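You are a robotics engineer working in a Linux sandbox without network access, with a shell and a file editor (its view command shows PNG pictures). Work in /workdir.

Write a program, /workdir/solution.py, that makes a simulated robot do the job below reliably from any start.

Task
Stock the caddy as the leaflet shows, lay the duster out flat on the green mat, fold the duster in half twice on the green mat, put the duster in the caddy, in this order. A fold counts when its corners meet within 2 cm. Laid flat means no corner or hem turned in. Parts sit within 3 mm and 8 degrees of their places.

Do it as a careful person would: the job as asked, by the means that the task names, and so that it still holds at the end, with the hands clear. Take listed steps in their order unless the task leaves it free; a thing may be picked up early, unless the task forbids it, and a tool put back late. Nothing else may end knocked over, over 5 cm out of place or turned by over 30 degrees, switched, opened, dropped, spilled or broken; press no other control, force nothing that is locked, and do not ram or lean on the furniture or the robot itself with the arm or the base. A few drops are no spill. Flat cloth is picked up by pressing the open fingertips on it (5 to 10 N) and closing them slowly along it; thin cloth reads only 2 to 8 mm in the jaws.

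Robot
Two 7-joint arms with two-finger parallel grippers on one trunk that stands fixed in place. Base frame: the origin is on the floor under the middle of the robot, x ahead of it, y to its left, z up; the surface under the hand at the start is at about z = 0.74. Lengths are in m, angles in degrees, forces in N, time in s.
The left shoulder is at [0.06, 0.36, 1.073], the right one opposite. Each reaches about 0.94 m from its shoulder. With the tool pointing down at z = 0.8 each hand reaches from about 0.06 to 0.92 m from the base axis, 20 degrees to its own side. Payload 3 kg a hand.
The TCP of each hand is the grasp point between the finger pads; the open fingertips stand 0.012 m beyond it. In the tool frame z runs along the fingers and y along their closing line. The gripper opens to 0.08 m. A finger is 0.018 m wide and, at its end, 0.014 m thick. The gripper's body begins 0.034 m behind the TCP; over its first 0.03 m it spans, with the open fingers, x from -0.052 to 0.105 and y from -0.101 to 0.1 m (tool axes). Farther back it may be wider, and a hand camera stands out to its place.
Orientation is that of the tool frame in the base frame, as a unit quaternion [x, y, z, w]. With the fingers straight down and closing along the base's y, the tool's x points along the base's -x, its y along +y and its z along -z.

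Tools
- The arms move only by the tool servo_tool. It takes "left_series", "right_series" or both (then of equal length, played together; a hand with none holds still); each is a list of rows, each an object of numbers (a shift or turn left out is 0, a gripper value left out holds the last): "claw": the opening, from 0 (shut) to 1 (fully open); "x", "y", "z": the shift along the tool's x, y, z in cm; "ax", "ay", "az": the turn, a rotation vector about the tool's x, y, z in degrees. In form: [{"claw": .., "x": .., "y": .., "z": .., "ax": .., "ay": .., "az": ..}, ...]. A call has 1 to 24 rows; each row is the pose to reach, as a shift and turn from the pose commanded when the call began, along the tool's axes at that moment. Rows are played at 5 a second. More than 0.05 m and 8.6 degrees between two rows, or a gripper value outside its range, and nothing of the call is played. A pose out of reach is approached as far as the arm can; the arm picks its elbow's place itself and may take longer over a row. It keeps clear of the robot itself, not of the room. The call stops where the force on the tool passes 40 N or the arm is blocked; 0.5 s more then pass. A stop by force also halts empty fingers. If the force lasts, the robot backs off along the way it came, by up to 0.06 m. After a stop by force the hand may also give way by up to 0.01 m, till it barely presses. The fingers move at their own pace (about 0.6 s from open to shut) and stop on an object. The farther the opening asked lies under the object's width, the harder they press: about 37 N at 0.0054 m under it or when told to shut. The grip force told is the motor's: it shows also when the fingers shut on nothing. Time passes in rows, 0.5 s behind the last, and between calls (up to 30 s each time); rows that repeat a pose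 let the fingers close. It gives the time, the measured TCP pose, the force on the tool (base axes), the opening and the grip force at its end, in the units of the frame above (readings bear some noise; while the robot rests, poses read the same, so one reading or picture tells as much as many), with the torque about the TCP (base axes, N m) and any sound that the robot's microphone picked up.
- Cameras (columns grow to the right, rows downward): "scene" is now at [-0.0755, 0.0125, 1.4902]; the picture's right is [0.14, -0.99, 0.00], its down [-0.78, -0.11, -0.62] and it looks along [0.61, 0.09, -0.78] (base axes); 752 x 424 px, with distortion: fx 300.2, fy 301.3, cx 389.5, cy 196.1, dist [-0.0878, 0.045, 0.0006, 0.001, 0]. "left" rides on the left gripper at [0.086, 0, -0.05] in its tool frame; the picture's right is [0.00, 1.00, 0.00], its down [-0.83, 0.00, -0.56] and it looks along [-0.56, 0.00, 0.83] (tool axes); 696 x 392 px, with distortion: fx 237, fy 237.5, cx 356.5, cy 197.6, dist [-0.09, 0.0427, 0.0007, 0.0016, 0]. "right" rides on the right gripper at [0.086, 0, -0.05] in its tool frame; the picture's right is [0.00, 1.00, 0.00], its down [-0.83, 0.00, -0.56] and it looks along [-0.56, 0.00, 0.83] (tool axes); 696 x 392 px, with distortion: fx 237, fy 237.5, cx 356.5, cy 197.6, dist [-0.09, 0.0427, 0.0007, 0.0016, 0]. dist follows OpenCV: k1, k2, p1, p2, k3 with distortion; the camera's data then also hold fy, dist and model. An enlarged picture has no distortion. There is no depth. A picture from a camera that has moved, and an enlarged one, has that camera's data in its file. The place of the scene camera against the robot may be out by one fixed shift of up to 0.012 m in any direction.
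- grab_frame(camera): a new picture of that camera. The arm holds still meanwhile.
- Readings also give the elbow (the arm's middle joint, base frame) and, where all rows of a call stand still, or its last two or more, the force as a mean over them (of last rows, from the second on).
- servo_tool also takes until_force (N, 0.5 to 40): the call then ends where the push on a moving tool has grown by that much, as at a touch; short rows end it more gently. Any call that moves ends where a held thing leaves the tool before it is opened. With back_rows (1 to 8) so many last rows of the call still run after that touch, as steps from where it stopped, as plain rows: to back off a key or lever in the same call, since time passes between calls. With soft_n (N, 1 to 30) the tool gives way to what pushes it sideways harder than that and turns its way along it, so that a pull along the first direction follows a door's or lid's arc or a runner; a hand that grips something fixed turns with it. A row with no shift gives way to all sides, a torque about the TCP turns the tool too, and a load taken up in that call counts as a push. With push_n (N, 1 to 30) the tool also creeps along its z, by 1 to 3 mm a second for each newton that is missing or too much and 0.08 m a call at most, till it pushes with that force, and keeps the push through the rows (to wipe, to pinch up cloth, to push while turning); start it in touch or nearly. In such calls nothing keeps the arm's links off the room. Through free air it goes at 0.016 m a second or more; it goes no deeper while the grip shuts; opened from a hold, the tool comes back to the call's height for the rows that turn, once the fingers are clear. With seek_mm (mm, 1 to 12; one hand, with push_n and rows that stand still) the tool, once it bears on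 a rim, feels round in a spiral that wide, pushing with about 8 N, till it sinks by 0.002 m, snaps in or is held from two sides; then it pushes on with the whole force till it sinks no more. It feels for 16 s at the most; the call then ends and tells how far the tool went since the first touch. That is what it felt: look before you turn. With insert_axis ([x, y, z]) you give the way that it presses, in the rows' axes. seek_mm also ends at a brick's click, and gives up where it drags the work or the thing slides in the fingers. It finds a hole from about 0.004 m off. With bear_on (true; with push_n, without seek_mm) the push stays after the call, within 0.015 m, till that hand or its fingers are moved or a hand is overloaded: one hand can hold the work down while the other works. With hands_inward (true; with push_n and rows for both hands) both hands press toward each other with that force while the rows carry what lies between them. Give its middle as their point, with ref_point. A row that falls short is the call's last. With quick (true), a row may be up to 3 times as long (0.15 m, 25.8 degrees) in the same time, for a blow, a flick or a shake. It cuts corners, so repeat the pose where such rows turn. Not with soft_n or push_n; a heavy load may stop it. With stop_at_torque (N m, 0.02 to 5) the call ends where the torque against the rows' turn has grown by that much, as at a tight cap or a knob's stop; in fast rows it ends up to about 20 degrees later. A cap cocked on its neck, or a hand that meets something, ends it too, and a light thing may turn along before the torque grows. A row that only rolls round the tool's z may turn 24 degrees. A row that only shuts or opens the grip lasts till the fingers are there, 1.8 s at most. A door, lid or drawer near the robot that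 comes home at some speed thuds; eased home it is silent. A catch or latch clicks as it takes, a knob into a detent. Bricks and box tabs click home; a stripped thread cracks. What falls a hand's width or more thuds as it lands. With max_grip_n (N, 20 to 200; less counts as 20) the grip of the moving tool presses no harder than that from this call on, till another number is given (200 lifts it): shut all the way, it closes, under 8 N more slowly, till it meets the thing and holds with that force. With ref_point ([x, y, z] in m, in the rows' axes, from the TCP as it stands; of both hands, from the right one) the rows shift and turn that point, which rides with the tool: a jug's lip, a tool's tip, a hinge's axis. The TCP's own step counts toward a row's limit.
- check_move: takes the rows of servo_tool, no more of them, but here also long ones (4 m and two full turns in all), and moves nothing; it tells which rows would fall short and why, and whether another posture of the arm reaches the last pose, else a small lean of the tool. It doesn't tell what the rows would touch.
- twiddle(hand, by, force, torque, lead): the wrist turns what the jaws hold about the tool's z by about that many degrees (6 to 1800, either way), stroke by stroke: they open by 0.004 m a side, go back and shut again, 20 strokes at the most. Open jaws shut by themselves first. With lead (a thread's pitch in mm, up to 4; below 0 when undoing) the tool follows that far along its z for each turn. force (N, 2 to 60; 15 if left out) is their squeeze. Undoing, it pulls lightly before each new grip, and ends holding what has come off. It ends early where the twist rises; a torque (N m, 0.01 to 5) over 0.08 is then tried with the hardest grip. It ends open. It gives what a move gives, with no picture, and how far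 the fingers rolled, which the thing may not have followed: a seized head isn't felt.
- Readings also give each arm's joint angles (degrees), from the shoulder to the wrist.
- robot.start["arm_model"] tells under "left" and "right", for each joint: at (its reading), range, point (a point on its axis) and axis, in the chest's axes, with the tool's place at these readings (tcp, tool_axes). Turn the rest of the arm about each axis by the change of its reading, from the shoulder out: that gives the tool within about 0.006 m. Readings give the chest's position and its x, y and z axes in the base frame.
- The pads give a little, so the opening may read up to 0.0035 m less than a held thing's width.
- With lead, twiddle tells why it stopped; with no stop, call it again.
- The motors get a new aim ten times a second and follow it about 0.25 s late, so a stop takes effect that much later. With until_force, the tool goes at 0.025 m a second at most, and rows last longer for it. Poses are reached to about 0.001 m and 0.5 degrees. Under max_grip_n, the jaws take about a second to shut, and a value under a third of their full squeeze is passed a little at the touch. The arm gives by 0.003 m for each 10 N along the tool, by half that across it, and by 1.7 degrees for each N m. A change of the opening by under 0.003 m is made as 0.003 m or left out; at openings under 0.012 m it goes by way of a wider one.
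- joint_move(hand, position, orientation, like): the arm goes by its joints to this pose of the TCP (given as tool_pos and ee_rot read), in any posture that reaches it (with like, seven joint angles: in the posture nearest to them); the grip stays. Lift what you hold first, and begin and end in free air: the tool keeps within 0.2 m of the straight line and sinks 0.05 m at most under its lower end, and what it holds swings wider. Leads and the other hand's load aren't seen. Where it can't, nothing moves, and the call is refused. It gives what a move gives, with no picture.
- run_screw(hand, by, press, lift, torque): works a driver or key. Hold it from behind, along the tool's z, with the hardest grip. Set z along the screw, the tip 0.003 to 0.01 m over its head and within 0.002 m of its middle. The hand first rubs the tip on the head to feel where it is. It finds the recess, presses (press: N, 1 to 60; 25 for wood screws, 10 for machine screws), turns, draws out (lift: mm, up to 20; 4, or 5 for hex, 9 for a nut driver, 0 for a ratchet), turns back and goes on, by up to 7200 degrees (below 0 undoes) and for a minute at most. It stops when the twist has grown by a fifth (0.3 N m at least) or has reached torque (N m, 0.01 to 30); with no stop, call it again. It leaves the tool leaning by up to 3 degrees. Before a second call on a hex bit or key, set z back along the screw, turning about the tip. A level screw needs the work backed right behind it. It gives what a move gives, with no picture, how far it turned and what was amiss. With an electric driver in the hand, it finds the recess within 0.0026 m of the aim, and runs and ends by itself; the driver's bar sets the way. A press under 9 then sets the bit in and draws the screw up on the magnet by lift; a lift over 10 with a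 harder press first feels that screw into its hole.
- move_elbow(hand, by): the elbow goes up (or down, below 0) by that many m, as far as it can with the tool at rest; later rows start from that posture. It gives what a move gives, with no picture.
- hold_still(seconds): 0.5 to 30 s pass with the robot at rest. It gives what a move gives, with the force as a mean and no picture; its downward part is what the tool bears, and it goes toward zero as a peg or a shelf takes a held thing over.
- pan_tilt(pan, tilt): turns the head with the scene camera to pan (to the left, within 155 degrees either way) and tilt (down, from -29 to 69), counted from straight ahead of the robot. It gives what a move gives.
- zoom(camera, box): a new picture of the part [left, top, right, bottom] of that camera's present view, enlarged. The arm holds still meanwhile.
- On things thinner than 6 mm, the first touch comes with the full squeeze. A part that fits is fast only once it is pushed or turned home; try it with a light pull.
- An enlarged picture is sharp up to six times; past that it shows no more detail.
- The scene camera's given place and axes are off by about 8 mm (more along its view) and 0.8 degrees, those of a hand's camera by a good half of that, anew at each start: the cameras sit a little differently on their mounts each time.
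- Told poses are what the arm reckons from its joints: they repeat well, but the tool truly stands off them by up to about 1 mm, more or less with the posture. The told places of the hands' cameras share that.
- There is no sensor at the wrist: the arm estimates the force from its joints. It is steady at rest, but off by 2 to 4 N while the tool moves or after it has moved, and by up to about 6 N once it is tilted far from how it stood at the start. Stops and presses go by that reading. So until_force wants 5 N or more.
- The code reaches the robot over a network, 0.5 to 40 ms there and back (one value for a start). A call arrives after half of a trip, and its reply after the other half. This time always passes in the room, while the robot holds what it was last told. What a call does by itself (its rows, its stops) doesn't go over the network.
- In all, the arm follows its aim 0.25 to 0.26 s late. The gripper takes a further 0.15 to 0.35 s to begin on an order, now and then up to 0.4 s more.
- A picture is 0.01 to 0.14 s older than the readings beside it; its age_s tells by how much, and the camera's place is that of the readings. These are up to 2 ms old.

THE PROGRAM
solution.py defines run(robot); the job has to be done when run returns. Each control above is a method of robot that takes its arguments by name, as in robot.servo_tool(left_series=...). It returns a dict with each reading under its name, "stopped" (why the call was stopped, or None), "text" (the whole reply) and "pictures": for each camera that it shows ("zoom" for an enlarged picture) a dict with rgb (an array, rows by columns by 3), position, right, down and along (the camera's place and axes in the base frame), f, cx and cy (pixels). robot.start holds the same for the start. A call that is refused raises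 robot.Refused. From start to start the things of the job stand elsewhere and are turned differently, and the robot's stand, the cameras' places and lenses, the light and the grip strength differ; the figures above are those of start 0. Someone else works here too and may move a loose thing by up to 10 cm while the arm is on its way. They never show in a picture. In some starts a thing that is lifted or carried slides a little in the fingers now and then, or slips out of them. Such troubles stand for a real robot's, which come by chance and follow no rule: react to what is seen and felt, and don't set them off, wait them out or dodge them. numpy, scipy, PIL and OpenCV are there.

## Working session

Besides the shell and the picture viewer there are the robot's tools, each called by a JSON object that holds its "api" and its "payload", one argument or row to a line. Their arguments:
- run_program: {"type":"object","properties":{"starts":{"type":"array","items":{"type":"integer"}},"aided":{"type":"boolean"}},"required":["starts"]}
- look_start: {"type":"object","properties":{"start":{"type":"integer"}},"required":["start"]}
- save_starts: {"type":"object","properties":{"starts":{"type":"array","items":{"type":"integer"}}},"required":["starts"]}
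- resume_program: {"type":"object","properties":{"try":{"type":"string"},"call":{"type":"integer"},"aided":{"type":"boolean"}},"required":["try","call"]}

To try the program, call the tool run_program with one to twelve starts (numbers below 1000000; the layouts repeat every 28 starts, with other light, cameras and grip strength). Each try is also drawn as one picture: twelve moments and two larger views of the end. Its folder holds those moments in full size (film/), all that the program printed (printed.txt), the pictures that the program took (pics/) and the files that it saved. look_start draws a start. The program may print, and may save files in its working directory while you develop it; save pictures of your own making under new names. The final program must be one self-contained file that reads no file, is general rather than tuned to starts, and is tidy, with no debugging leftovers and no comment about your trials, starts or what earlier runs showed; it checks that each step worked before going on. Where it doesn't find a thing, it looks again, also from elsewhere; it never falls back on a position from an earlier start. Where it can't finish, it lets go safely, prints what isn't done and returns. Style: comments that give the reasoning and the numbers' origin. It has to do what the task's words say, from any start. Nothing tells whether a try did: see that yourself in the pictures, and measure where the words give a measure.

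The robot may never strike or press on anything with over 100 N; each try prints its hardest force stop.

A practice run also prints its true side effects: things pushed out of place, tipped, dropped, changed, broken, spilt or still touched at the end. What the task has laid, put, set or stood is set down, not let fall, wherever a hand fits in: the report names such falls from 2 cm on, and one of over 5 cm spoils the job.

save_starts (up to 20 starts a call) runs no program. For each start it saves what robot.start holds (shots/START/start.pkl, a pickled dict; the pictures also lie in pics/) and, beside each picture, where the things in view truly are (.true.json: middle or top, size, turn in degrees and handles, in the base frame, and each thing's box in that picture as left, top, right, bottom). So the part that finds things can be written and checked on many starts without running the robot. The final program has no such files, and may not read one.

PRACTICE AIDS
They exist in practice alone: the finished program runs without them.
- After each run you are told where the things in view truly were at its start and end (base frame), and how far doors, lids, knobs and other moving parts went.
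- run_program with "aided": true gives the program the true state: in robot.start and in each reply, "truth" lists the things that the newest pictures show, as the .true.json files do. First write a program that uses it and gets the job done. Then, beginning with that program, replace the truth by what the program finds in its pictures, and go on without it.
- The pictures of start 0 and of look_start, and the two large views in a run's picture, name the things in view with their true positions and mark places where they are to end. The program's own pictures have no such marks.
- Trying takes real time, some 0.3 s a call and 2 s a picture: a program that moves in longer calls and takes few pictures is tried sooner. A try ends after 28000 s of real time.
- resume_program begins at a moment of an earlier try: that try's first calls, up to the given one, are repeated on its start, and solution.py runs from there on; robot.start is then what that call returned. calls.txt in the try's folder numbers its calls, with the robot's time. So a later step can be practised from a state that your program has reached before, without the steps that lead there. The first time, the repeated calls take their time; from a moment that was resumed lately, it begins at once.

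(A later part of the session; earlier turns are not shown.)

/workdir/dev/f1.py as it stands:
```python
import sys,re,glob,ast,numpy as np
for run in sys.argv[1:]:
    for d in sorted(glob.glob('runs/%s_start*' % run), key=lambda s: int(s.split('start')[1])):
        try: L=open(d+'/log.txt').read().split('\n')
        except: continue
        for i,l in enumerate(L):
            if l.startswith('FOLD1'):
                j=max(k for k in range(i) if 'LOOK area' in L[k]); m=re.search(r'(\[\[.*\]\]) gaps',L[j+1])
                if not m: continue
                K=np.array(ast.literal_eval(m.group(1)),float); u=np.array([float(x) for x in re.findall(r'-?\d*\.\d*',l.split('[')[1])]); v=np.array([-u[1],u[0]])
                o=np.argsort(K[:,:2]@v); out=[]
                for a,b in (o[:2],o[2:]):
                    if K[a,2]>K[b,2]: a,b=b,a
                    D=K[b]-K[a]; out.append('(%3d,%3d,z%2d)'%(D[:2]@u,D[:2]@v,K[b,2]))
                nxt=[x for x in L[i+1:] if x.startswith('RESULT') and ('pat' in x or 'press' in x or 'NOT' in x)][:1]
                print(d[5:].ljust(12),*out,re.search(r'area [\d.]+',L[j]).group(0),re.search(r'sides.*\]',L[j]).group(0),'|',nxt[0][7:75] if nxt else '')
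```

{"api": "run_program", "payload": {
  "starts": [28,31,34,37,38,39,42,44,47,52,54,55],
  "aided": true
}}

```text
start 28: the program ran to its end; ended at 912 s after 401 calls; force stops 2, the hardest at 40 N; side effects: none; picture: runs/085_start28/film.png
truly, at the start (base frame, m): graphite tube middle [0.495, 0.455, 0.767], turned -4.0 degrees; brass slide middle [0.367, 0.49, 0.77], turned 4.0 degrees; fret oil bottle middle [0.646, 0.491, 0.777], turned -171.0 degrees; string wax stick middle [0.29, 0.421, 0.774], turned -73.0 degrees; guitar polish bottle middle [0.616, 0.416, 0.785], turned 46.0 degrees; soundhole humidifier middle [0.541, 0.492, 0.777], turned 73.0 degrees; duster middle [0.69, -0.06, 0.756], its own corners [[0.599, -0.012, 0.75], [0.599, -0.071, 0.744], [0.789, -0.057, 0.741], [0.726, 0.032, 0.745]], 31% lying open; green mat top [0.437, 0.017, 0.742], turned 90.0 degrees; caddy top [0.422, 0.323, 0.746], turned 90.0 degrees; pole piece middle [0.547, 0.644, 0.76], turned -90.0 degrees; caddy middle [0.447, 0.323, 0.755], turned -90.0 degrees; pole piece middle [0.597, 0.644, 0.76], turned -90.0 degrees; pickup cover middle [0.417, 0.668, 0.751], turned -90.0 degrees; pole piece middle [0.547, 0.677, 0.76], turned -90.0 degrees; pole piece middle [0.597, 0.677, 0.76], turned -90.0 degrees; burnt valve middle [0.585, -0.322, 0.829], turned -90.0 degrees
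truly, at the end (base frame, m): graphite tube middle [0.495, 0.455, 0.767], turned -4.0 degrees; brass slide middle [0.367, 0.49, 0.77], turned 4.0 degrees; fret oil bottle middle [0.646, 0.491, 0.777], turned -171.0 degrees; string wax stick middle [0.29, 0.421, 0.774], turned -73.0 degrees; guitar polish bottle middle [0.616, 0.416, 0.785], turned 46.0 degrees; soundhole humidifier middle [0.541, 0.492, 0.777], turned 73.0 degrees; duster middle [0.408, 0.335, 0.751], its own corners [[0.353, 0.267, 0.751], [0.347, 0.278, 0.759], [0.346, 0.277, 0.757], [0.352, 0.278, 0.754]], 25% lying open; green mat top [0.437, 0.017, 0.742], turned 90.0 degrees; caddy top [0.422, 0.323, 0.746], turned 90.0 degrees; small pickup ring middle [0.487, -0.85, 0.757], turned 0.0 degrees; parts board middle [0.567, -0.85, 0.749], turned -90.0 degrees; maple spacer middle [0.579, 0.818, 0.758], turned -90.0 degrees; base plate middle [0.589, 0.936, 0.762], turned -90.0 degrees; pickup parts board middle [0.567, 0.818, 0.747], turned -90.0 degrees; pickup cover middle [0.417, 0.668, 0.751], turned -90.0 degrees; maple spacer middle [0.613, 0.818, 0.758], turned -90.0 degrees
stocking failed: skipped

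start 31: the program ran to its end; ended at 1625 s after 685 calls; force stops 2, the hardest at 40 N; side effects: none; picture: runs/085_start31/film.png
truly, at the start (base frame, m): graphite tube middle [0.574, 0.564, 0.767], turned 92.0 degrees; brass slide middle [0.293, 0.61, 0.77], turned -137.0 degrees; fret oil bottle middle [0.657, 0.544, 0.777], turned 169.0 degrees; string wax stick middle [0.637, 0.613, 0.774], turned -113.0 degrees; guitar polish bottle middle [0.628, 0.478, 0.785], turned -66.0 degrees; soundhole humidifier middle [0.492, 0.576, 0.777], turned 9.0 degrees; duster middle [0.708, 0.075, 0.754], its own corners [[0.655, 0.1, 0.741], [0.63, 0.028, 0.741], [0.818, 0.053, 0.741], [0.767, 0.169, 0.743]], 32% lying open; green mat top [0.437, 0.117, 0.742], turned 90.0 degrees; caddy top [0.422, 0.423, 0.746], turned 90.0 degrees; caddy middle [0.447, 0.423, 0.755], turned -90.0 degrees; thumb nut middle [0.585, -0.26, 0.886], turned -90.0 degrees; burnt valve middle [0.585, -0.222, 0.829], turned -90.0 degrees; retainer bar middle [0.585, -0.26, 0.874], turned -90.0 degrees; burnt valve middle [0.585, -0.298, 0.829], turned -90.0 degrees; pickup cover middle [0.417, 0.768, 0.751], turned -90.0 degrees
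truly, at the end (base frame, m): graphite tube middle [0.574, 0.564, 0.767], turned 92.0 degrees; brass slide middle [0.293, 0.61, 0.77], turned -137.0 degrees; fret oil bottle middle [0.657, 0.544, 0.777], turned 169.0 degrees; string wax stick middle [0.637, 0.613, 0.774], turned -113.0 degrees; guitar polish bottle middle [0.628, 0.478, 0.785], turned -66.0 degrees; soundhole humidifier middle [0.492, 0.576, 0.777], turned 9.0 degrees; duster middle [0.407, 0.432, 0.75], its own corners [[0.467, 0.37, 0.755], [0.459, 0.369, 0.747], [0.465, 0.38, 0.747], [0.468, 0.369, 0.748]], 25% lying open; green mat top [0.437, 0.117, 0.742], turned 90.0 degrees; caddy top [0.422, 0.423, 0.746], turned 90.0 degrees; pickup cover middle [0.417, 0.768, 0.751], turned -90.0 degrees; small pickup ring middle [0.487, -0.75, 0.757], turned 0.0 degrees; maple spacer middle [0.579, 0.918, 0.758], turned -90.0 degrees; pole piece middle [0.547, 0.777, 0.76], turned -90.0 degrees; pickup parts board middle [0.567, 0.918, 0.747], turned -90.0 degrees; pole piece middle [0.547, 0.744, 0.76], turned -90.0 degrees; maple spacer middle [0.613, 0.918, 0.758], turned -90.0 degrees
stocking failed: skipped

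start 34: the program ran to its end; ended at 1167 s after 491 calls; force stops 1, the hardest at 40 N; side effects: none; picture: runs/085_start34/film.png
truly, at the start (base frame, m): graphite tube middle [0.62, 0.376, 0.767], turned -152.0 degrees; brass slide middle [0.356, 0.464, 0.77], turned -155.0 degrees; fret oil bottle middle [0.656, 0.5, 0.777], turned -155.0 degrees; string wax stick middle [0.614, 0.291, 0.774], turned 169.0 degrees; guitar polish bottle middle [0.421, 0.477, 0.785], turned 12.0 degrees; soundhole humidifier middle [0.654, 0.447, 0.777], turned 18.0 degrees; duster middle [0.758, -0.008, 0.756], its own corners [[0.698, 0.046, 0.741], [0.677, -0.02, 0.748], [0.875, -0.083, 0.741], [0.773, 0.089, 0.744]], 32% lying open; green mat top [0.437, 0.017, 0.742], turned 90.0 degrees; caddy top [0.422, 0.323, 0.746], turned 90.0 degrees; pole piece middle [0.547, 0.644, 0.76], turned -90.0 degrees; pickup cover middle [0.417, 0.668, 0.751], turned -90.0 degrees; pole piece middle [0.547, 0.677, 0.76], turned -90.0 degrees; pole piece middle [0.597, 0.644, 0.76], turned -90.0 degrees; caddy middle [0.447, 0.323, 0.755], turned -90.0 degrees; pole piece middle [0.597, 0.677, 0.76], turned -90.0 degrees; pole piece middle [0.547, 0.71, 0.76], turned -90.0 degrees
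truly, at the end (base frame, m): graphite tube middle [0.62, 0.376, 0.767], turned -152.0 degrees; brass slide middle [0.356, 0.464, 0.77], turned -155.0 degrees; fret oil bottle middle [0.656, 0.5, 0.777], turned -155.0 degrees; string wax stick middle [0.614, 0.291, 0.774], turned 169.0 degrees; guitar polish bottle middle [0.421, 0.477, 0.785], turned 12.0 degrees; soundhole humidifier middle [0.654, 0.447, 0.777], turned 18.0 degrees; duster middle [0.45, 0.011, 0.744], its own corners [[0.585, 0.109, 0.753], [0.355, 0.14, 0.743], [0.309, -0.087, 0.743], [0.54, -0.11, 0.743]], 96% lying open; green mat top [0.437, 0.017, 0.742], turned 90.0 degrees; caddy top [0.422, 0.323, 0.746], turned 90.0 degrees; small pickup ring middle [0.487, -0.85, 0.757], turned 0.0 degrees; bar magnet middle [0.524, 0.936, 0.758], turned -90.0 degrees; parts board middle [0.567, -0.85, 0.749], turned -90.0 degrees; maple spacer middle [0.579, 0.818, 0.758], turned -90.0 degrees; base plate middle [0.589, 0.936, 0.762], turned -90.0 degrees; pole piece middle [0.547, 0.743, 0.76], turned -90.0 degrees; pickup parts board middle [0.567, 0.818, 0.747], turned -90.0 degrees
stocking failed: skipped
Not done: the duster isn't folded and put away, because time cap.

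start 37: the program ran to its end; ended at 1193 s after 501 calls; force stops 2, the hardest at 40 N; side effects: none; picture: runs/085_start37/film.png
truly, at the start (base frame, m): graphite tube middle [0.325, 0.473, 0.767], turned -47.0 degrees; brass slide middle [0.285, 0.327, 0.77], turned 140.0 degrees; fret oil bottle middle [0.392, 0.514, 0.777], turned -164.0 degrees; string wax stick middle [0.55, 0.465, 0.774], turned -121.0 degrees; guitar polish bottle middle [0.604, 0.499, 0.785], turned -97.0 degrees; soundhole humidifier middle [0.627, 0.339, 0.777], turned -127.0 degrees; duster middle [0.694, 0.009, 0.755], its own corners [[0.612, 0.079, 0.755], [0.611, 0.016, 0.746], [0.778, -0.025, 0.741], [0.695, 0.1, 0.749]], 33% lying open; green mat top [0.437, 0.017, 0.742], turned 90.0 degrees; caddy top [0.422, 0.323, 0.746], turned 90.0 degrees; caddy middle [0.447, 0.323, 0.755], turned -90.0 degrees; leaflet middle [0.788, 0.31, 0.873], turned -90.0 degrees; pole piece middle [0.547, 0.644, 0.76], turned -90.0 degrees; pickup cover middle [0.417, 0.668, 0.751], turned -90.0 degrees; burnt valve middle [0.585, -0.322, 0.829], turned -90.0 degrees; pole piece middle [0.597, 0.644, 0.76], turned -90.0 degrees; pole piece middle [0.547, 0.677, 0.76], turned -90.0 degrees
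truly, at the end (base frame, m): graphite tube middle [0.325, 0.473, 0.767], turned -47.0 degrees; brass slide middle [0.285, 0.327, 0.77], turned 140.0 degrees; fret oil bottle middle [0.392, 0.514, 0.777], turned -164.0 degrees; string wax stick middle [0.55, 0.465, 0.774], turned -121.0 degrees; guitar polish bottle middle [0.604, 0.499, 0.785], turned -97.0 degrees; soundhole humidifier middle [0.627, 0.339, 0.777], turned -127.0 degrees; duster middle [0.521, 0.025, 0.747], its own corners [[0.613, -0.116, 0.748], [0.646, 0.088, 0.753], [0.441, 0.176, 0.748], [0.389, -0.039, 0.742]], 81% lying open; green mat top [0.437, 0.017, 0.742], turned 90.0 degrees; caddy top [0.422, 0.323, 0.746], turned 90.0 degrees; small pickup ring middle [0.487, -0.85, 0.757], turned 0.0 degrees; bar magnet middle [0.524, 0.936, 0.758], turned -90.0 degrees; parts board middle [0.567, -0.85, 0.749], turned -90.0 degrees; maple spacer middle [0.579, 0.818, 0.758], turned -90.0 degrees; base plate middle [0.589, 0.936, 0.762], turned -90.0 degrees; pole piece middle [0.547, 0.743, 0.76], turned -90.0 degrees; pickup parts board middle [0.567, 0.818, 0.747], turned -90.0 degrees
stocking failed: skipped
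Not done: the duster isn't folded and put away, because time cap.

start 38: the program ran to its end; ended at 981 s after 415 calls; force stops 0; side effects: none; picture: runs/085_start38/film.png
truly, at the start (base frame, m): graphite tube middle [0.618, 0.466, 0.767], turned -114.0 degrees; brass slide middle [0.364, 0.457, 0.77], turned 11.0 degrees; fret oil bottle middle [0.457, 0.462, 0.777], turned -93.0 degrees; string wax stick middle [0.633, 0.352, 0.774], turned 14.0 degrees; guitar polish bottle middle [0.302, 0.506, 0.785], turned -168.0 degrees; soundhole humidifier middle [0.649, 0.514, 0.777], turned 153.0 degrees; duster middle [0.734, -0.03, 0.753], its own corners [[0.704, 0.029, 0.741], [0.636, -0.014, 0.742], [0.817, -0.059, 0.744], [0.785, 0.049, 0.742]], 34% lying open; green mat top [0.437, 0.017, 0.742], turned 90.0 degrees; caddy top [0.422, 0.323, 0.746], turned 90.0 degrees; caddy middle [0.447, 0.323, 0.755], turned -90.0 degrees; pole piece middle [0.547, 0.644, 0.76], turned -90.0 degrees; pickup cover middle [0.417, 0.668, 0.751], turned -90.0 degrees; pole piece middle [0.597, 0.644, 0.76], turned -90.0 degrees; pole piece middle [0.547, 0.677, 0.76], turned -90.0 degrees; burnt valve middle [0.585, -0.322, 0.829], turned -90.0 degrees; thumb nut middle [0.585, -0.36, 0.886], turned -90.0 degrees
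truly, at the end (base frame, m): graphite tube middle [0.618, 0.466, 0.767], turned -114.0 degrees; brass slide middle [0.364, 0.457, 0.77], turned 11.0 degrees; fret oil bottle middle [0.457, 0.462, 0.777], turned -93.0 degrees; string wax stick middle [0.633, 0.352, 0.774], turned 14.0 degrees; guitar polish bottle middle [0.302, 0.506, 0.785], turned -168.0 degrees; soundhole humidifier middle [0.649, 0.514, 0.777], turned 153.0 degrees; duster middle [0.405, 0.339, 0.752], its own corners [[0.461, 0.282, 0.753], [0.469, 0.284, 0.754], [0.467, 0.281, 0.75], [0.439, 0.271, 0.761]], 25% lying open; green mat top [0.437, 0.017, 0.742], turned 90.0 degrees; caddy top [0.422, 0.323, 0.746], turned 90.0 degrees; small pickup ring middle [0.487, -0.85, 0.757], turned 0.0 degrees; bar magnet middle [0.524, 0.936, 0.758], turned -90.0 degrees; maple spacer middle [0.579, 0.818, 0.758], turned -90.0 degrees; parts board middle [0.567, -0.85, 0.749], turned -90.0 degrees; base plate middle [0.589, 0.936, 0.762], turned -90.0 degrees; pickup parts board middle [0.567, 0.818, 0.747], turned -90.0 degrees; pickup cover middle [0.417, 0.668, 0.751], turned -90.0 degrees
stocking failed: skipped

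start 39: the program ran to its end; ended at 856 s after 354 calls; force stops 2, the hardest at 40 N; side effects: none; picture: runs/085_start39/film.png
truly, at the start (base frame, m): graphite tube middle [0.457, 0.592, 0.767], turned 80.0 degrees; brass slide middle [0.348, 0.562, 0.77], turned -138.0 degrees; fret oil bottle middle [0.286, 0.496, 0.777], turned 31.0 degrees; string wax stick middle [0.522, 0.576, 0.774], turned 78.0 degrees; guitar polish bottle middle [0.612, 0.502, 0.785], turned 2.0 degrees; soundhole humidifier middle [0.592, 0.591, 0.777], turned 84.0 degrees; duster middle [0.734, 0.07, 0.756], its own corners [[0.685, 0.096, 0.741], [0.635, 0.05, 0.753], [0.829, 0.048, 0.743], [0.755, 0.165, 0.742]], 34% lying open; green mat top [0.437, 0.117, 0.742], turned 90.0 degrees; caddy top [0.422, 0.423, 0.746], turned 90.0 degrees; burnt valve middle [0.585, -0.222, 0.829], turned -90.0 degrees; thumb nut middle [0.585, -0.26, 0.886], turned -90.0 degrees; retainer bar middle [0.585, -0.26, 0.874], turned -90.0 degrees; burnt valve middle [0.585, -0.298, 0.829], turned -90.0 degrees; amplifier chassis middle [0.62, -0.26, 0.815], turned -90.0 degrees; pickup cover middle [0.417, 0.768, 0.751], turned -90.0 degrees
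truly, at the end (base frame, m): graphite tube middle [0.457, 0.592, 0.767], turned 80.0 degrees; brass slide middle [0.348, 0.562, 0.77], turned -138.0 degrees; fret oil bottle middle [0.286, 0.496, 0.777], turned 31.0 degrees; string wax stick middle [0.522, 0.576, 0.774], turned 78.0 degrees; guitar polish bottle middle [0.612, 0.502, 0.785], turned 2.0 degrees; soundhole humidifier middle [0.592, 0.591, 0.777], turned 84.0 degrees; duster middle [0.411, 0.431, 0.75], its own corners [[0.475, 0.379, 0.747], [0.467, 0.373, 0.753], [0.474, 0.373, 0.752], [0.477, 0.378, 0.747]], 25% lying open; green mat top [0.437, 0.117, 0.742], turned 90.0 degrees; caddy top [0.422, 0.423, 0.746], turned 90.0 degrees; pickup cover middle [0.417, 0.768, 0.751], turned -90.0 degrees; small pickup ring middle [0.487, -0.75, 0.757], turned 0.0 degrees; maple spacer middle [0.579, 0.918, 0.758], turned -90.0 degrees; pole piece middle [0.547, 0.777, 0.76], turned -90.0 degrees; pickup parts board middle [0.567, 0.918, 0.747], turned -90.0 degrees; pole piece middle [0.547, 0.744, 0.76], turned -90.0 degrees; pole piece middle [0.597, 0.81, 0.76], turned -90.0 degrees
stocking failed: skipped

start 42: the program ran to its end; ended at 1264 s after 543 calls; force stops 0; side effects: none; picture: runs/085_start42/film.png
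truly, at the start (base frame, m): graphite tube middle [0.66, 0.592, 0.767], turned -173.0 degrees; brass slide middle [0.458, 0.623, 0.77], turned -165.0 degrees; fret oil bottle middle [0.521, 0.616, 0.777], turned 9.0 degrees; string wax stick middle [0.66, 0.635, 0.774], turned -116.0 degrees; guitar polish bottle middle [0.664, 0.446, 0.785], turned -166.0 degrees; soundhole humidifier middle [0.707, 0.603, 0.777], turned 29.0 degrees; duster middle [0.775, 0.093, 0.754], its own corners [[0.725, 0.155, 0.741], [0.673, 0.104, 0.752], [0.881, 0.059, 0.741], [0.804, 0.184, 0.742]], 36% lying open; green mat top [0.487, 0.167, 0.742], turned 90.0 degrees; caddy top [0.472, 0.473, 0.746], turned 90.0 degrees; caddy middle [0.497, 0.473, 0.755], turned -90.0 degrees; thumb nut middle [0.635, -0.21, 0.886], turned -90.0 degrees; burnt valve middle [0.635, -0.172, 0.829], turned -90.0 degrees; retainer bar middle [0.635, -0.21, 0.874], turned -90.0 degrees; pole piece middle [0.597, 0.794, 0.76], turned -90.0 degrees; pickup cover middle [0.467, 0.818, 0.751], turned -90.0 degrees; leaflet middle [0.841, 0.46, 0.873], turned -90.0 degrees
truly, at the end (base frame, m): graphite tube middle [0.66, 0.592, 0.767], turned -173.0 degrees; brass slide middle [0.458, 0.623, 0.77], turned -165.0 degrees; fret oil bottle middle [0.521, 0.616, 0.777], turned 9.0 degrees; string wax stick middle [0.66, 0.635, 0.774], turned -116.0 degrees; guitar polish bottle middle [0.664, 0.446, 0.785], turned -166.0 degrees; soundhole humidifier middle [0.707, 0.603, 0.777], turned 29.0 degrees; duster middle [0.46, 0.488, 0.751], its own corners [[0.515, 0.431, 0.752], [0.494, 0.425, 0.765], [0.516, 0.417, 0.751], [0.516, 0.43, 0.748]], 24% lying open; green mat top [0.487, 0.167, 0.742],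 turned 90.0 degrees; caddy top [0.472, 0.473, 0.746], turned 90.0 degrees; pickup cover middle [0.467, 0.818, 0.751], turned -90.0 degrees; pole piece middle [0.597, 0.893, 0.76], turned -90.0 degrees; pole piece middle [0.597, 0.86, 0.76], turned -90.0 degrees; pole piece middle [0.597, 0.827, 0.76], turned -90.0 degrees; pole piece middle [0.597, 0.794, 0.76], turned -90.0 degrees; small pickup ring middle [0.537, -0.7, 0.757], turned 0.0 degrees; maple spacer middle [0.629, 0.968, 0.758], turned -90.0 degrees
stocking failed: skipped

start 44: the program ran to its end; ended at 923 s after 396 calls; force stops 0; side effects: none; picture: runs/085_start44/film.png
truly, at the start (base frame, m): graphite tube middle [0.346, 0.481, 0.767], turned 111.0 degrees; brass slide middle [0.659, 0.489, 0.77], turned -13.0 degrees; fret oil bottle middle [0.282, 0.37, 0.777], turned -8.0 degrees; string wax stick middle [0.622, 0.355, 0.774], turned -87.0 degrees; guitar polish bottle middle [0.496, 0.467, 0.785], turned 104.0 degrees; soundhole humidifier middle [0.663, 0.384, 0.777], turned 89.0 degrees; duster middle [0.686, -0.015, 0.756], its own corners [[0.617, 0.05, 0.742], [0.591, -0.024, 0.748], [0.78, -0.017, 0.741], [0.713, 0.071, 0.746]], 30% lying open; green mat top [0.437, 0.017, 0.742], turned 90.0 degrees; caddy top [0.422, 0.323, 0.746], turned 90.0 degrees; caddy middle [0.447, 0.323, 0.755], turned -90.0 degrees; burnt valve middle [0.585, -0.322, 0.829], turned -90.0 degrees; thumb nut middle [0.585, -0.36, 0.886], turned -90.0 degrees; retainer bar middle [0.585, -0.36, 0.874], turned -90.0 degrees; burnt valve middle [0.585, -0.398, 0.829], turned -90.0 degrees; pole piece middle [0.547, 0.644, 0.76], turned -90.0 degrees; amplifier chassis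 middle [0.62, -0.36, 0.815], turned -90.0 degrees
truly, at the end (base frame, m): graphite tube middle [0.346, 0.481, 0.767], turned 111.0 degrees; brass slide middle [0.659, 0.489, 0.77], turned -13.0 degrees; fret oil bottle middle [0.282, 0.37, 0.777], turned -8.0 degrees; string wax stick middle [0.622, 0.355, 0.774], turned -87.0 degrees; guitar polish bottle middle [0.496, 0.467, 0.785], turned 104.0 degrees; soundhole humidifier middle [0.663, 0.384, 0.777], turned 89.0 degrees; duster middle [0.407, 0.326, 0.754], its own corners [[0.326, 0.285, 0.757], [0.326, 0.32, 0.746], [0.36, 0.268, 0.76], [0.359, 0.262, 0.758]], 26% lying open; green mat top [0.437, 0.017, 0.742], turned 90.0 degrees; caddy top [0.422, 0.323, 0.746], turned 90.0 degrees; small pickup ring middle [0.487, -0.85, 0.757], turned 0.0 degrees; bar magnet middle [0.524, 0.936, 0.758], turned -90.0 degrees; maple spacer middle [0.579, 0.818, 0.758], turned -90.0 degrees; parts board middle [0.567, -0.85, 0.749], turned -90.0 degrees; base plate middle [0.589, 0.936, 0.762], turned -90.0 degrees; pickup parts board middle [0.567, 0.818, 0.747], turned -90.0 degrees; pickup cover middle [0.417, 0.668, 0.751], turned -90.0 degrees
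stocking failed: skipped

start 47: the program ran to its end; ended at 1239 s after 511 calls; force stops 0; side effects: none; picture: runs/085_start47/film.png
truly, at the start (base frame, m): graphite tube middle [0.336, 0.491, 0.767], turned 106.0 degrees; brass slide middle [0.295, 0.487, 0.77], turned -102.0 degrees; fret oil bottle middle [0.402, 0.473, 0.777], turned -80.0 degrees; string wax stick middle [0.291, 0.407, 0.774], turned 44.0 degrees; guitar polish bottle middle [0.559, 0.482, 0.785], turned -117.0 degrees; soundhole humidifier middle [0.456, 0.477, 0.777], turned -139.0 degrees; duster middle [0.705, -0.035, 0.756], its own corners [[0.654, 0.038, 0.741], [0.603, -0.032, 0.747], [0.807, -0.081, 0.741], [0.785, 0.028, 0.742]], 30% lying open; green mat top [0.437, 0.017, 0.742], turned 90.0 degrees; caddy top [0.422, 0.323, 0.746], turned 90.0 degrees; pickup cover middle [0.417, 0.668, 0.751], turned -90.0 degrees; pole piece middle [0.547, 0.644, 0.76], turned -90.0 degrees; pole piece middle [0.547, 0.677, 0.76], turned -90.0 degrees; caddy middle [0.447, 0.323, 0.755], turned -90.0 degrees; pole piece middle [0.597, 0.644, 0.76], turned -90.0 degrees; pole piece middle [0.547, 0.71, 0.76], turned -90.0 degrees; pole piece middle [0.597, 0.677, 0.76], turned -90.0 degrees
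truly, at the end (base frame, m): graphite tube middle [0.336, 0.491, 0.767], turned 106.0 degrees; brass slide middle [0.295, 0.487, 0.77], turned -102.0 degrees; fret oil bottle middle [0.402, 0.473, 0.777], turned -80.0 degrees; string wax stick middle [0.291, 0.407, 0.774], turned 44.0 degrees; guitar polish bottle middle [0.559, 0.482, 0.785], turned -117.0 degrees; soundhole humidifier middle [0.456, 0.477, 0.777], turned -139.0 degrees; duster middle [0.446, 0.017, 0.745], its own corners [[0.571, -0.112, 0.755], [0.538, 0.122, 0.743], [0.322, 0.146, 0.744], [0.33, -0.104, 0.745]], 90% lying open; green mat top [0.437, 0.017, 0.742], turned 90.0 degrees; caddy top [0.422, 0.323, 0.746], turned 90.0 degrees; small pickup ring middle [0.487, -0.85, 0.757], turned 0.0 degrees; bar magnet middle [0.524, 0.936, 0.758], turned -90.0 degrees; parts board middle [0.567, -0.85, 0.749], turned -90.0 degrees; maple spacer middle [0.579, 0.818, 0.758], turned -90.0 degrees; base plate middle [0.589, 0.936, 0.762], turned -90.0 degrees; pickup parts board middle [0.567, 0.818, 0.747], turned -90.0 degrees; pickup cover middle [0.417, 0.668, 0.751], turned -90.0 degrees
stocking failed: skipped
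Not done: the duster isn't folded and put away, because time cap.

start 52: the program ran to its end; ended at 1226 s after 502 calls; force stops 1, the hardest at 40 N; side effects: none; picture: runs/085_start52/film.png
truly, at the start (base frame, m): graphite tube middle [0.357, 0.602, 0.767], turned -89.0 degrees; brass slide middle [0.29, 0.57, 0.77], turned 9.0 degrees; fret oil bottle middle [0.48, 0.56, 0.777], turned -112.0 degrees; string wax stick middle [0.562, 0.593, 0.774], turned -162.0 degrees; guitar polish bottle middle [0.645, 0.51, 0.785], turned -107.0 degrees; soundhole humidifier middle [0.433, 0.584, 0.777], turned 175.0 degrees; duster middle [0.706, 0.091, 0.755], its own corners [[0.628, 0.125, 0.741], [0.635, 0.019, 0.741], [0.813, 0.074, 0.741], [0.76, 0.185, 0.744]], 35% lying open; green mat top [0.437, 0.117, 0.742], turned 90.0 degrees; caddy top [0.422, 0.423, 0.746], turned 90.0 degrees; burnt valve middle [0.585, -0.222, 0.829], turned -90.0 degrees; thumb nut middle [0.585, -0.26, 0.886], turned -90.0 degrees; retainer bar middle [0.585, -0.26, 0.874], turned -90.0 degrees; caddy middle [0.447, 0.423, 0.755], turned -90.0 degrees; burnt valve middle [0.585, -0.298, 0.829], turned -90.0 degrees; pickup cover middle [0.417, 0.768, 0.751], turned -90.0 degrees; amplifier chassis middle [0.62, -0.26, 0.815], turned -90.0 degrees
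truly, at the end (base frame, m): graphite tube middle [0.357, 0.602, 0.767], turned -89.0 degrees; brass slide middle [0.29, 0.57, 0.77], turned 9.0 degrees; fret oil bottle middle [0.48, 0.56, 0.777], turned -112.0 degrees; string wax stick middle [0.562, 0.593, 0.774], turned -162.0 degrees; guitar polish bottle middle [0.645, 0.51, 0.785], turned -107.0 degrees; soundhole humidifier middle [0.433, 0.584, 0.777], turned 175.0 degrees; duster middle [0.449, 0.071, 0.748], its own corners [[0.615, 0.139, 0.763], [0.401, 0.136, 0.744], [0.319, -0.026, 0.76], [0.409, 0.133, 0.751]], 40% lying open; green mat top [0.437, 0.117, 0.742], turned 90.0 degrees; caddy top [0.422, 0.423, 0.746], turned 90.0 degrees; pickup cover middle [0.417, 0.768, 0.751], turned -90.0 degrees; small pickup ring middle [0.487, -0.75, 0.757], turned 0.0 degrees; maple spacer middle [0.579, 0.918, 0.758], turned -90.0 degrees; pickup parts board middle [0.567, 0.918, 0.747], turned -90.0 degrees; maple spacer middle [0.613, 0.918, 0.758], turned -90.0 degrees; parts board middle [0.567, -0.75, 0.749], turned -90.0 degrees
stocking failed: skipped
Not done: the duster isn't folded and put away, because time cap.

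start 54: the program ran to its end; ended at 1193 s after 524 calls; force stops 1, the hardest at 40 N; side effects: none; picture: runs/085_start54/film.png
truly, at the start (base frame, m): graphite tube middle [0.615, 0.398, 0.767], turned -45.0 degrees; brass slide middle [0.286, 0.468, 0.77], turned 7.0 degrees; fret oil bottle middle [0.54, 0.464, 0.777], turned -18.0 degrees; string wax stick middle [0.483, 0.477, 0.774], turned 167.0 degrees; guitar polish bottle middle [0.367, 0.472, 0.785], turned -125.0 degrees; soundhole humidifier middle [0.612, 0.355, 0.777], turned -54.0 degrees; duster middle [0.75, -0.053, 0.753], its own corners [[0.688, 0.012, 0.742], [0.656, -0.062, 0.749], [0.863, -0.071, 0.741], [0.768, 0.036, 0.742]], 33% lying open; green mat top [0.437, 0.017, 0.742], turned 90.0 degrees; caddy top [0.422, 0.323, 0.746], turned 90.0 degrees; caddy middle [0.447, 0.323, 0.755], turned -90.0 degrees; pickup cover middle [0.417, 0.668, 0.751], turned -90.0 degrees; pole piece middle [0.547, 0.644, 0.76], turned -90.0 degrees; pole piece middle [0.547, 0.677, 0.76], turned -90.0 degrees; pole piece middle [0.597, 0.644, 0.76], turned -90.0 degrees; pole piece middle [0.547, 0.71, 0.76], turned -90.0 degrees; pole piece middle [0.597, 0.677, 0.76], turned -90.0 degrees
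truly, at the end (base frame, m): graphite tube middle [0.615, 0.398, 0.767], turned -45.0 degrees; brass slide middle [0.286, 0.468, 0.77], turned 7.0 degrees; fret oil bottle middle [0.54, 0.464, 0.777], turned -18.0 degrees; string wax stick middle [0.483, 0.477, 0.774], turned 167.0 degrees; guitar polish bottle middle [0.367, 0.472, 0.785], turned -125.0 degrees; soundhole humidifier middle [0.612, 0.355, 0.777], turned -54.0 degrees; duster middle [0.506, 0.05, 0.748], its own corners [[0.376, 0.159, 0.762], [0.476, -0.019, 0.745], [0.659, 0.005, 0.746], [0.476, -0.007, 0.743]], 37% lying open; green mat top [0.437, 0.017, 0.742], turned 90.0 degrees; caddy top [0.422, 0.323, 0.746], turned 90.0 degrees; black coil middle [0.389, 0.968, 0.746], turned -90.0 degrees; small pickup ring middle [0.487, -0.85, 0.757], turned 0.0 degrees; cream coil middle [0.445, 0.968, 0.746], turned -90.0 degrees; bar magnet middle [0.524, 0.936, 0.758], turned -90.0 degrees; maple spacer middle [0.579, 0.818, 0.758], turned -90.0 degrees; parts board middle [0.567, -0.85, 0.749], turned -90.0 degrees; base plate middle [0.589, 0.936, 0.762], turned -90.0 degrees
stocking failed: skipped
Not done: the duster isn't folded and put away, because time cap.

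start 55: the program ran to its end; ended at 1189 s after 499 calls; force stops 3, the hardest at 40 N; side effects: none; picture: runs/085_start55/film.png
truly, at the start (base frame, m): graphite tube middle [0.285, 0.278, 0.767], turned -123.0 degrees; brass slide middle [0.393, 0.47, 0.77], turned -149.0 degrees; fret oil bottle middle [0.481, 0.466, 0.777], turned -9.0 degrees; string wax stick middle [0.646, 0.408, 0.774], turned 124.0 degrees; guitar polish bottle middle [0.552, 0.5, 0.785], turned -115.0 degrees; soundhole humidifier middle [0.631, 0.493, 0.777], turned 35.0 degrees; duster middle [0.691, -0.017, 0.755], its own corners [[0.642, 0.038, 0.741], [0.604, -0.038, 0.751], [0.793, -0.01, 0.742], [0.69, 0.078, 0.743]], 31% lying open; green mat top [0.437, 0.017, 0.742], turned 90.0 degrees; caddy top [0.422, 0.323, 0.746], turned 90.0 degrees; pole piece middle [0.547, 0.644, 0.76], turned -90.0 degrees; pickup cover middle [0.417, 0.668, 0.751], turned -90.0 degrees; caddy middle [0.447, 0.323, 0.755], turned -90.0 degrees; pole piece middle [0.547, 0.677, 0.76], turned -90.0 degrees; pole piece middle [0.597, 0.644, 0.76], turned -90.0 degrees; thumb nut middle [0.585, -0.36, 0.886], turned -90.0 degrees; burnt valve middle [0.585, -0.322, 0.829], turned -90.0 degrees
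truly, at the end (base frame, m): graphite tube middle [0.285, 0.278, 0.767], turned -123.0 degrees; brass slide middle [0.393, 0.47, 0.77], turned -149.0 degrees; fret oil bottle middle [0.481, 0.466, 0.777], turned -9.0 degrees; string wax stick middle [0.646, 0.408, 0.774], turned 124.0 degrees; guitar polish bottle middle [0.552, 0.5, 0.785], turned -115.0 degrees; soundhole humidifier middle [0.631, 0.493, 0.777], turned 35.0 degrees; duster middle [0.51, 0.002, 0.75], its own corners [[0.465, -0.114, 0.743], [0.569, 0.102, 0.767], [0.576, 0.125, 0.763], [0.441, -0.042, 0.743]], 31% lying open; green mat top [0.437, 0.017, 0.742], turned 90.0 degrees; caddy top [0.422, 0.323, 0.746], turned 90.0 degrees; small pickup ring middle [0.487, -0.85, 0.757], turned 0.0 degrees; cream coil middle [0.445, 0.968, 0.746], turned -90.0 degrees; bar magnet middle [0.524, 0.936, 0.758], turned -90.0 degrees; parts board middle [0.567, -0.85, 0.749], turned -90.0 degrees; maple spacer middle [0.579, 0.818, 0.758], turned -90.0 degrees; base plate middle [0.589, 0.936, 0.762], turned -90.0 degrees; pole piece middle [0.547, 0.743, 0.76], turned -90.0 degrees
stocking failed: skipped
Not done: the duster isn't folded and put away, because time cap.
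```

```bash
cd /workdir; for d in runs/085_start*; do echo "== $d $(head -1 $d/log.txt | cut -c1-70)"; grep -h "RESULT\|^FLAT\|closeups" $d/log.txt | cut -c1-150; done; python3 dev/f1.py 085 | cut -c1-120; python3 dev/seq.py 085
```

```text
== runs/085_start28 VARIANT 2 stock=False, cap=1150, again=True, top=0.065
FLAT 301
RESULT fold2 gap 28 (18) (0,0,z3) (2,5,z12) (-3,10,z19) (0,18,z25) area 0.267 [133, 128, 127, 129] [6, 1, 1, 0]
RESULT   pat gap 14 (12) (0,0,z3) (0,5,z10) (-5,6,z13) (-3,11,z11) area 0.267 [133, 128, 127, 128] [4, 2, 1, 1]
RESULT stow gap 14 (12) (0,0,z11) (-1,10,z14) (-7,9,z17) (-6,10,z19) area 0.263 [136, 121, 129, 127] [9, 4, 1, 3]
RESULT put away True t 885
== runs/085_start31 VARIANT 2 stock=False, cap=1150, again=True, top=0.065
FLAT 212
RESULT fold2 gap 18 (9) (0,0,z3) (0,-2,z7) (-6,0,z7) (-3,6,z20) area 0.271 [135, 128, 127, 131] [6, 1, 2, 2]
RESULT   pat gap 9 (8) (0,0,z3) (0,-2,z7) (-7,0,z9) (-5,3,z10) area 0.273 [136, 128, 127, 132] [5, 2, 1, 2]
RESULT stow gap 9 (5) (0,0,z7) (0,2,z10) (-5,0,z10) (-1,0,z16) area 0.277 [135, 132, 130, 128] [1, 5, 1, 1]
RESULT put away True t 738
FLAT 577
RESULT fold2 gap 17 (10) (0,0,z3) (-2,-2,z10) (-3,0,z9) (-1,7,z18) area 0.269 [131, 128, 130, 130] [4, 1, 3, 1]
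RESULT   pat gap 10 (9) (0,0,z3) (-2,-2,z9) (-9,1,z4) (-7,2,z10) area 0.270 [134, 127, 129, 130] [4, 2, 2, 1]
RESULT stow gap 12 (12) (0,0,z7) (-5,11,z7) (-8,0,z8) (-7,1,z15) area 0.258 [138, 120, 123, 126] [7, 3, 1, 1]
RESULT put away True t 1597
== runs/085_start34 VARIANT 1 stock=False, cap=1150, again=True, top=0.095
FLAT 208
RESULT fold2 gap 18 (9) (0,0,z3) (-1,2,z3) (-4,-1,z3) (4,-2,z19) area 0.265 [134, 132, 128, 122] [3, 9, 1, 1]
RESULT   pat gap 10 (10) (0,0,z3) (-1,2,z3) (-6,-1,z3) (0,-7,z7) area 0.267 [134, 130, 128, 124] [4, 9, 1, 1]
RESULT stow gap 10 (7) (0,0,z7) (0,1,z7) (-6,1,z8) (-1,0,z17) area 0.272 [139, 130, 129, 126] [3, 10, 1, 2]
RESULT put away True t 720
== runs/085_start37 VARIANT 2 stock=False, cap=1150, again=True, top=0.065
FLAT 208
RESULT fold2 gap 12 (11) (0,0,z3) (-2,-1,z6) (-10,-1,z8) (0,-1,z15) area 0.275 [137, 132, 129, 129] [0, 12, 0, 3]
RESULT   pat gap 13 (13) (0,0,z3) (-2,-1,z6) (-12,-1,z7) (-7,-4,z8) area 0.273 [138, 132, 129, 126] [0, 13, 0, 2]
RESULT stow gap 12 (11) (0,0,z7) (-3,-1,z11) (-10,1,z13) (-8,0,z14) area 0.280 [139, 131, 130, 129] [0, 8, 1, 3]
RESULT put away True t 724
== runs/085_start38 VARIANT 0 stock=False, cap=1150, again=True, top=0.075
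FLAT 303
RESULT fold2 gap 29 (17) (0,0,z3) (0,0,z10) (3,6,z6) (9,14,z27) area 0.265 [129, 130, 128, 127] [1, 2, 2, 1]
RESULT   pat gap 16 (9) (0,0,z3) (-1,0,z8) (3,4,z6) (4,6,z18) area 0.266 [129, 130, 129, 127] [0, 2, 1, 1]
RESULT stow gap 33 (32) (0,0,z10) (2,-1,z14) (1,6,z13) (-9,27,z21) area 0.264 [140, 131, 124, 122] [4, 15, 3, 5]
RESULT put away True t 968
== runs/085_start39 VARIANT 3 stock=False, cap=1150, again=True, top=0.085
FLAT 250
RESULT fold2 gap 11 (11) (0,0,z3) (-1,-4,z3) (1,-10,z6) (4,-6,z10) area 0.263 [126, 128, 130, 128] [4, 3, 2, 1]
RESULT   pat gap 12 (12) (0,0,z3) (-2,-3,z3) (0,-10,z6) (2,-11,z6) area 0.266 [126, 129, 131, 128] [3, 3, 3, 1]
RESULT stow gap 12 (11) (0,0,z7) (-2,0,z7) (0,-6,z12) (7,-6,z13) area 0.269 [131, 129, 130, 127] [0, 4, 3, 1]
RESULT put away True t 833
== runs/085_start42 VARIANT 3 stock=False, cap=1150, again=True, top=0.085
FLAT 185
RESULT fold2 gap 30 (29) (0,0,z3) (4,-4,z5) (24,17,z8) (6,10,z28) area 0.267 [128, 129, 130, 129] [1, 4, 1, 1]
RESULT   pat gap 29 (29) (0,0,z3) (4,-4,z5) (24,16,z7) (2,0,z17) area 0.267 [129, 128, 130, 129] [2, 4, 1, 1]
RESULT stow gap 31 (28) (0,0,z7) (1,4,z8) (19,16,z11) (-3,0,z24) area 0.267 [137, 125, 127, 129] [7, 2, 3, 2]
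RESULT put away True t 668
FLAT 445
RESULT fold2 gap 31 (26) (0,0,z3) (-1,5,z3) (2,4,z6) (-5,26,z19) area 0.269 [128, 129, 136, 128] [1, 2, 8, 2]
RESULT   pat gap 26 (18) (0,0,z3) (-1,4,z3) (1,4,z6) (-3,18,z21) area 0.268 [128, 128, 135, 128] [1, 1, 8, 2]
RESULT stow gap 28 (23) (0,0,z11) (12,0,z8) (13,1,z12) (7,22,z25) area 0.257 [136, 127, 119, 124] [3, 3, 1, 1]
RESULT put away True t 1234
== runs/085_start44 VARIANT 0 stock=False, cap=1150, again=True, top=0.075
FLAT 290
RESULT fold2 gap 37 (37) (0,0,z3) (-36,9,z3) (-23,10,z20) (-23,23,z22) area 0.267 [131, 125, 138, 126] [5, 1, 5, 8]
RESULT   pat gap 37 (37) (0,0,z3) (-36,9,z3) (-22,2,z17) (-22,10,z10) area 0.270 [132, 123, 139, 130] [5, 2, 3, 12]
RESULT NOT NEAT 0.125 0.0 area 0.270 [132. 123. 139. 130.]
RESULT stow gap 67 (66) (0,0,z6) (-34,0,z17) (-61,31,z18) (-55,32,z20) area 0.266 [130, 126, 133, 131] [11, 7, 11, 4]
RESULT put away True t 895
== runs/085_start47 VARIANT 0 stock=False, cap=1150, again=True, top=0.075
FLAT 197
RESULT NOT NEAT 0.25 0.002 area 0.546 [124. 264. 136. 259.]
RESULT fold2 gap 43 (40) (0,0,z4) (0,-14,z3) (0,-1,z9) (30,12,z19) area 0.289 [143, 135, 138, 130] [15, 1, 5, 3]
RESULT   pat gap 36 (32) (0,0,z4) (0,-14,z3) (0,-1,z9) (29,0,z18) area 0.285 [143, 134, 136, 128] [15, 2, 5, 4]
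RESULT NOT NEAT 0.125 0.0 area 0.285 [143. 134. 136. 128.]
RESULT NOT NEAT 0.125 0.004 area 0.285 [143. 134. 136. 128.]
RESULT stow gap 35 (32) (0,0,z7) (0,-14,z7) (-4,12,z14) (20,11,z21) area 0.287 [141, 145, 127, 132] [11, 5, 5, 2]
RESULT put away True t 672
== runs/085_start52 VARIANT 3 stock=False, cap=1150, again=True, top=0.085
== runs/085_start54 VARIANT 1 stock=False, cap=1150, again=True, top=0.095
FLAT 171
RESULT NOT NEAT 0.25 0.002 area 0.555 [140. 264. 123. 269.]
RESULT fold2 gap 40 (40) (0,0,z3) (-28,24,z16) (-16,9,z12) (-20,36,z6) area 0.291 [142, 141, 130, 136] [18, 8, 8, 4]
RESULT   pat gap 40 (40) (0,0,z3) (-28,24,z16) (-16,7,z10) (-20,36,z6) area 0.291 [142, 141, 129, 137] [18, 8, 10, 4]
RESULT NOT NEAT 0.125 0.0 area 0.291 [142. 141. 129. 137.]
== runs/085_start55 VARIANT 1 stock=False, cap=1150, again=True, top=0.095
FLAT 198
RESULT fold2 gap 9 (6) (0,0,z4) (-3,-5,z7) (-5,-2,z6) (-2,-1,z13) area 0.269 [135, 131, 131, 122] [1, 4, 4, 2]
RESULT   pat gap 8 (8) (0,0,z4) (-3,-5,z7) (-8,-2,z6) (-5,-3,z10) area 0.269 [134, 127, 131, 128] [5, 2, 3, 1]
RESULT stow gap 15 (12) (0,0,z7) (-6,0,z8) (-9,-7,z7) (-9,-8,z15) area 0.275 [135, 125, 132, 132] [8, 2, 1, 0]
RESULT put away True t 684
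085_start28  (  9, 10,z22) ( -3,  2,z 8) area 0.527 sides [129. 257. 127. 258.] short [4. 2. 1. 1.] |   pat gap 14 (12) 
085_start28  (  8,  8,z21) ( -2,  3,z 7) area 0.527 sides [128. 257. 128. 259.] short [3. 1. 1. 1.] |   pat gap 14 (12) 
085_start31  (  0,  0,z13) ( -2,  0,z 8) area 0.529 sides [127. 256. 129. 258.] short [3. 0. 1. 2.] |   pat gap 9 (8) (0
085_start31  (  0, -1,z13) ( -3,  0,z 8) area 0.531 sides [128. 257. 128. 259.] short [3. 0. 1. 1.] |   pat gap 9 (8) (0
085_start31  ( -3,  0,z11) ( -3, -1,z20) area 0.521 sides [130. 255. 124. 255.] short [0. 1. 0. 1.] |   pat gap 10 (9) (
085_start31  ( -7,  0,z11) ( -3,  0,z16) area 0.529 sides [130. 257. 125. 259.] short [0. 2. 1. 0.] |   pat gap 10 (9) (
085_start34  ( -2,  3,z 5) (  2,  7,z15) area 0.527 sides [130. 256. 127. 257.] short [2. 1. 2. 5.] |   pat gap 10 (10) 
085_start34  ( -3,  2,z 4) (  2,  7,z15) area 0.534 sides [130. 259. 128. 259.] short [2. 1. 1. 5.] |   pat gap 10 (10) 
085_start37  (  4,  0,z17) ( -1, -2,z12) area 0.523 sides [126. 258. 129. 257.] short [1. 0. 0. 1.] |   pat gap 13 (13) 
085_start37  (  3,  0,z17) ( -1, -1,z12) area 0.525 sides [126. 260. 128. 257.] short [3. 0. 1. 2.] |   pat gap 13 (13) 
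085_start38  (  1,  0,z16) ( -3, -4,z16) area 0.530 sides [129. 258. 128. 255.] short [0. 3. 3. 0.] |   pat gap 16 (9) (
085_start38  (  1,  0,z15) ( -2, -4,z16) area 0.533 sides [128. 260. 129. 257.] short [0. 3. 3. 0.] |   pat gap 16 (9) (
085_start39  ( -3,  0,z14) ( -1,  2,z12) area 0.524 sides [131. 258. 124. 255.] short [1. 3. 2. 1.] |   pat gap 12 (12) 
085_start39  ( -6, -1,z12) ( -2,  3,z10) area 0.526 sides [130. 259. 125. 256.] short [1. 2. 2. 1.] |   pat gap 12 (12) 
085_start42  ( -7,-14,z 5) ( 25, 15,z 3) area 0.548 sides [138. 266. 124. 261.] short [ 3. 13.  4.  1.] |   pat gap 29 (
085_start42  ( 16, 21,z 4) (  4,  4,z 6) area 0.526 sides [127. 260. 128. 259.] short [1. 5. 9. 4.] |   pat gap 29 (29) 
085_start42  ( -1,  3,z 7) ( -2, -3,z11) area 0.520 sides [127. 258. 124. 257.] short [1. 4. 3. 0.] |   pat gap 26 (18) 
085_start42  ( -1,  1,z 5) ( -2, -3,z 9) area 0.522 sides [127. 258. 124. 257.] short [1. 4. 3. 0.] |   pat gap 26 (18) 
085_start44  (  1,  8,z 3) ( 33,  6,z 3) area 0.525 sides [119. 255. 133. 262.] short [2. 1. 3. 7.] |   pat gap 37 (37) 
085_start44  (  1, 10,z 3) (-37, -8,z 4) area 0.534 sides [119. 257. 136. 263.] short [2. 1. 4. 8.] |   pat gap 37 (37) 
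085_start47  (-30,  8,z 3) (  0,-12,z 5) area 0.544 sides [124. 263. 137. 259.] short [0. 2. 9. 1.] | NOT NEAT 0.25 0.00
085_start47  (-29,  8,z 3) (  0,-14,z 5) area 0.546 sides [124. 264. 136. 259.] short [0. 2. 9. 1.] | NOT NEAT 0.25 0.00
085_start54  (-28, 23,z16) (  0, 19,z 3) area 0.550 sides [140. 263. 121. 268.] short [15.  7.  0.  5.] | NOT NEAT 0.25 
085_start54  (-29, 21,z16) (  0, 19,z 3) area 0.555 sides [140. 264. 123. 269.] short [15.  6.  0.  4.] | NOT NEAT 0.25 
085_start55  ( -1,  6,z 8) ( -4,  3,z 7) area 0.531 sides [127. 259. 130. 257.] short [1. 2. 4. 1.] |   pat gap 8 (8) (0
085_start55  ( -2,  5,z 8) ( -4,  4,z 7) area 0.534 sides [127. 260. 130. 258.] short [2. 1. 4. 1.] |   pat gap 8 (8) (0
085_start28 33 Kx 33 Kx 34 K 48 T* 51 pe 47 S 76 H 96 sm 101 sm 102 102 H 102 sm 102 ir 103 FLAT 622
085_start31 33 K 50 T 50 pe 48 S 98 sm 99 H 101 ir 103 FLAT 435
085_start34 32 K 36 T 50 pe 45 S 75 H 100 sm 102 ir 104 103 FLAT 415
085_start37 34 K* 45 T 55 S 87 sm 90 sm 90 H 104 ir 105 FLAT 405
085_start38 35 K 43 T 54 S 53 pe 44 S 51 S 64 K 60 T 61 S 101 sm 102 ir 104 103 FLAT 642
085_start39 35 K 59 T* 49 pe 41 S 44 S 100 sm 100 101 H 101 sm 102 ir 104 FLAT 524
085_start42 38 K 66 T 52 pe 44 S 101 sm 101 102 ir 103 102 103 FLAT 355
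085_start44 31 K 57 T 53 pe 46 S 50 S* 98 sm 99 sm 98 H 99 sm 102 ir 104 FLAT 622
085_start47 31 K 55 T 49 pe 46 S 98 sm 101 sm 101 ir 102 FLAT 387
085_start52 36 K* 65 T* 52 pe 45 Sx 42 S* 42 Sx 40 S 44 K 73 T 59 S 60 S* 58 K 50 T 51 pe 44 S 50 T* 47 pe 43 S* 49 K 49 T* 49 pe 41 -- 1143
085_start54 34 Kx 34 K 43 T 48 pe 46 S 102 sm 102 ir 103 FLAT 307
085_start55 31 K 49 T 47 pe 46 S 93 sm 103 sm 103 104 105 ir 105 FLAT 383
```

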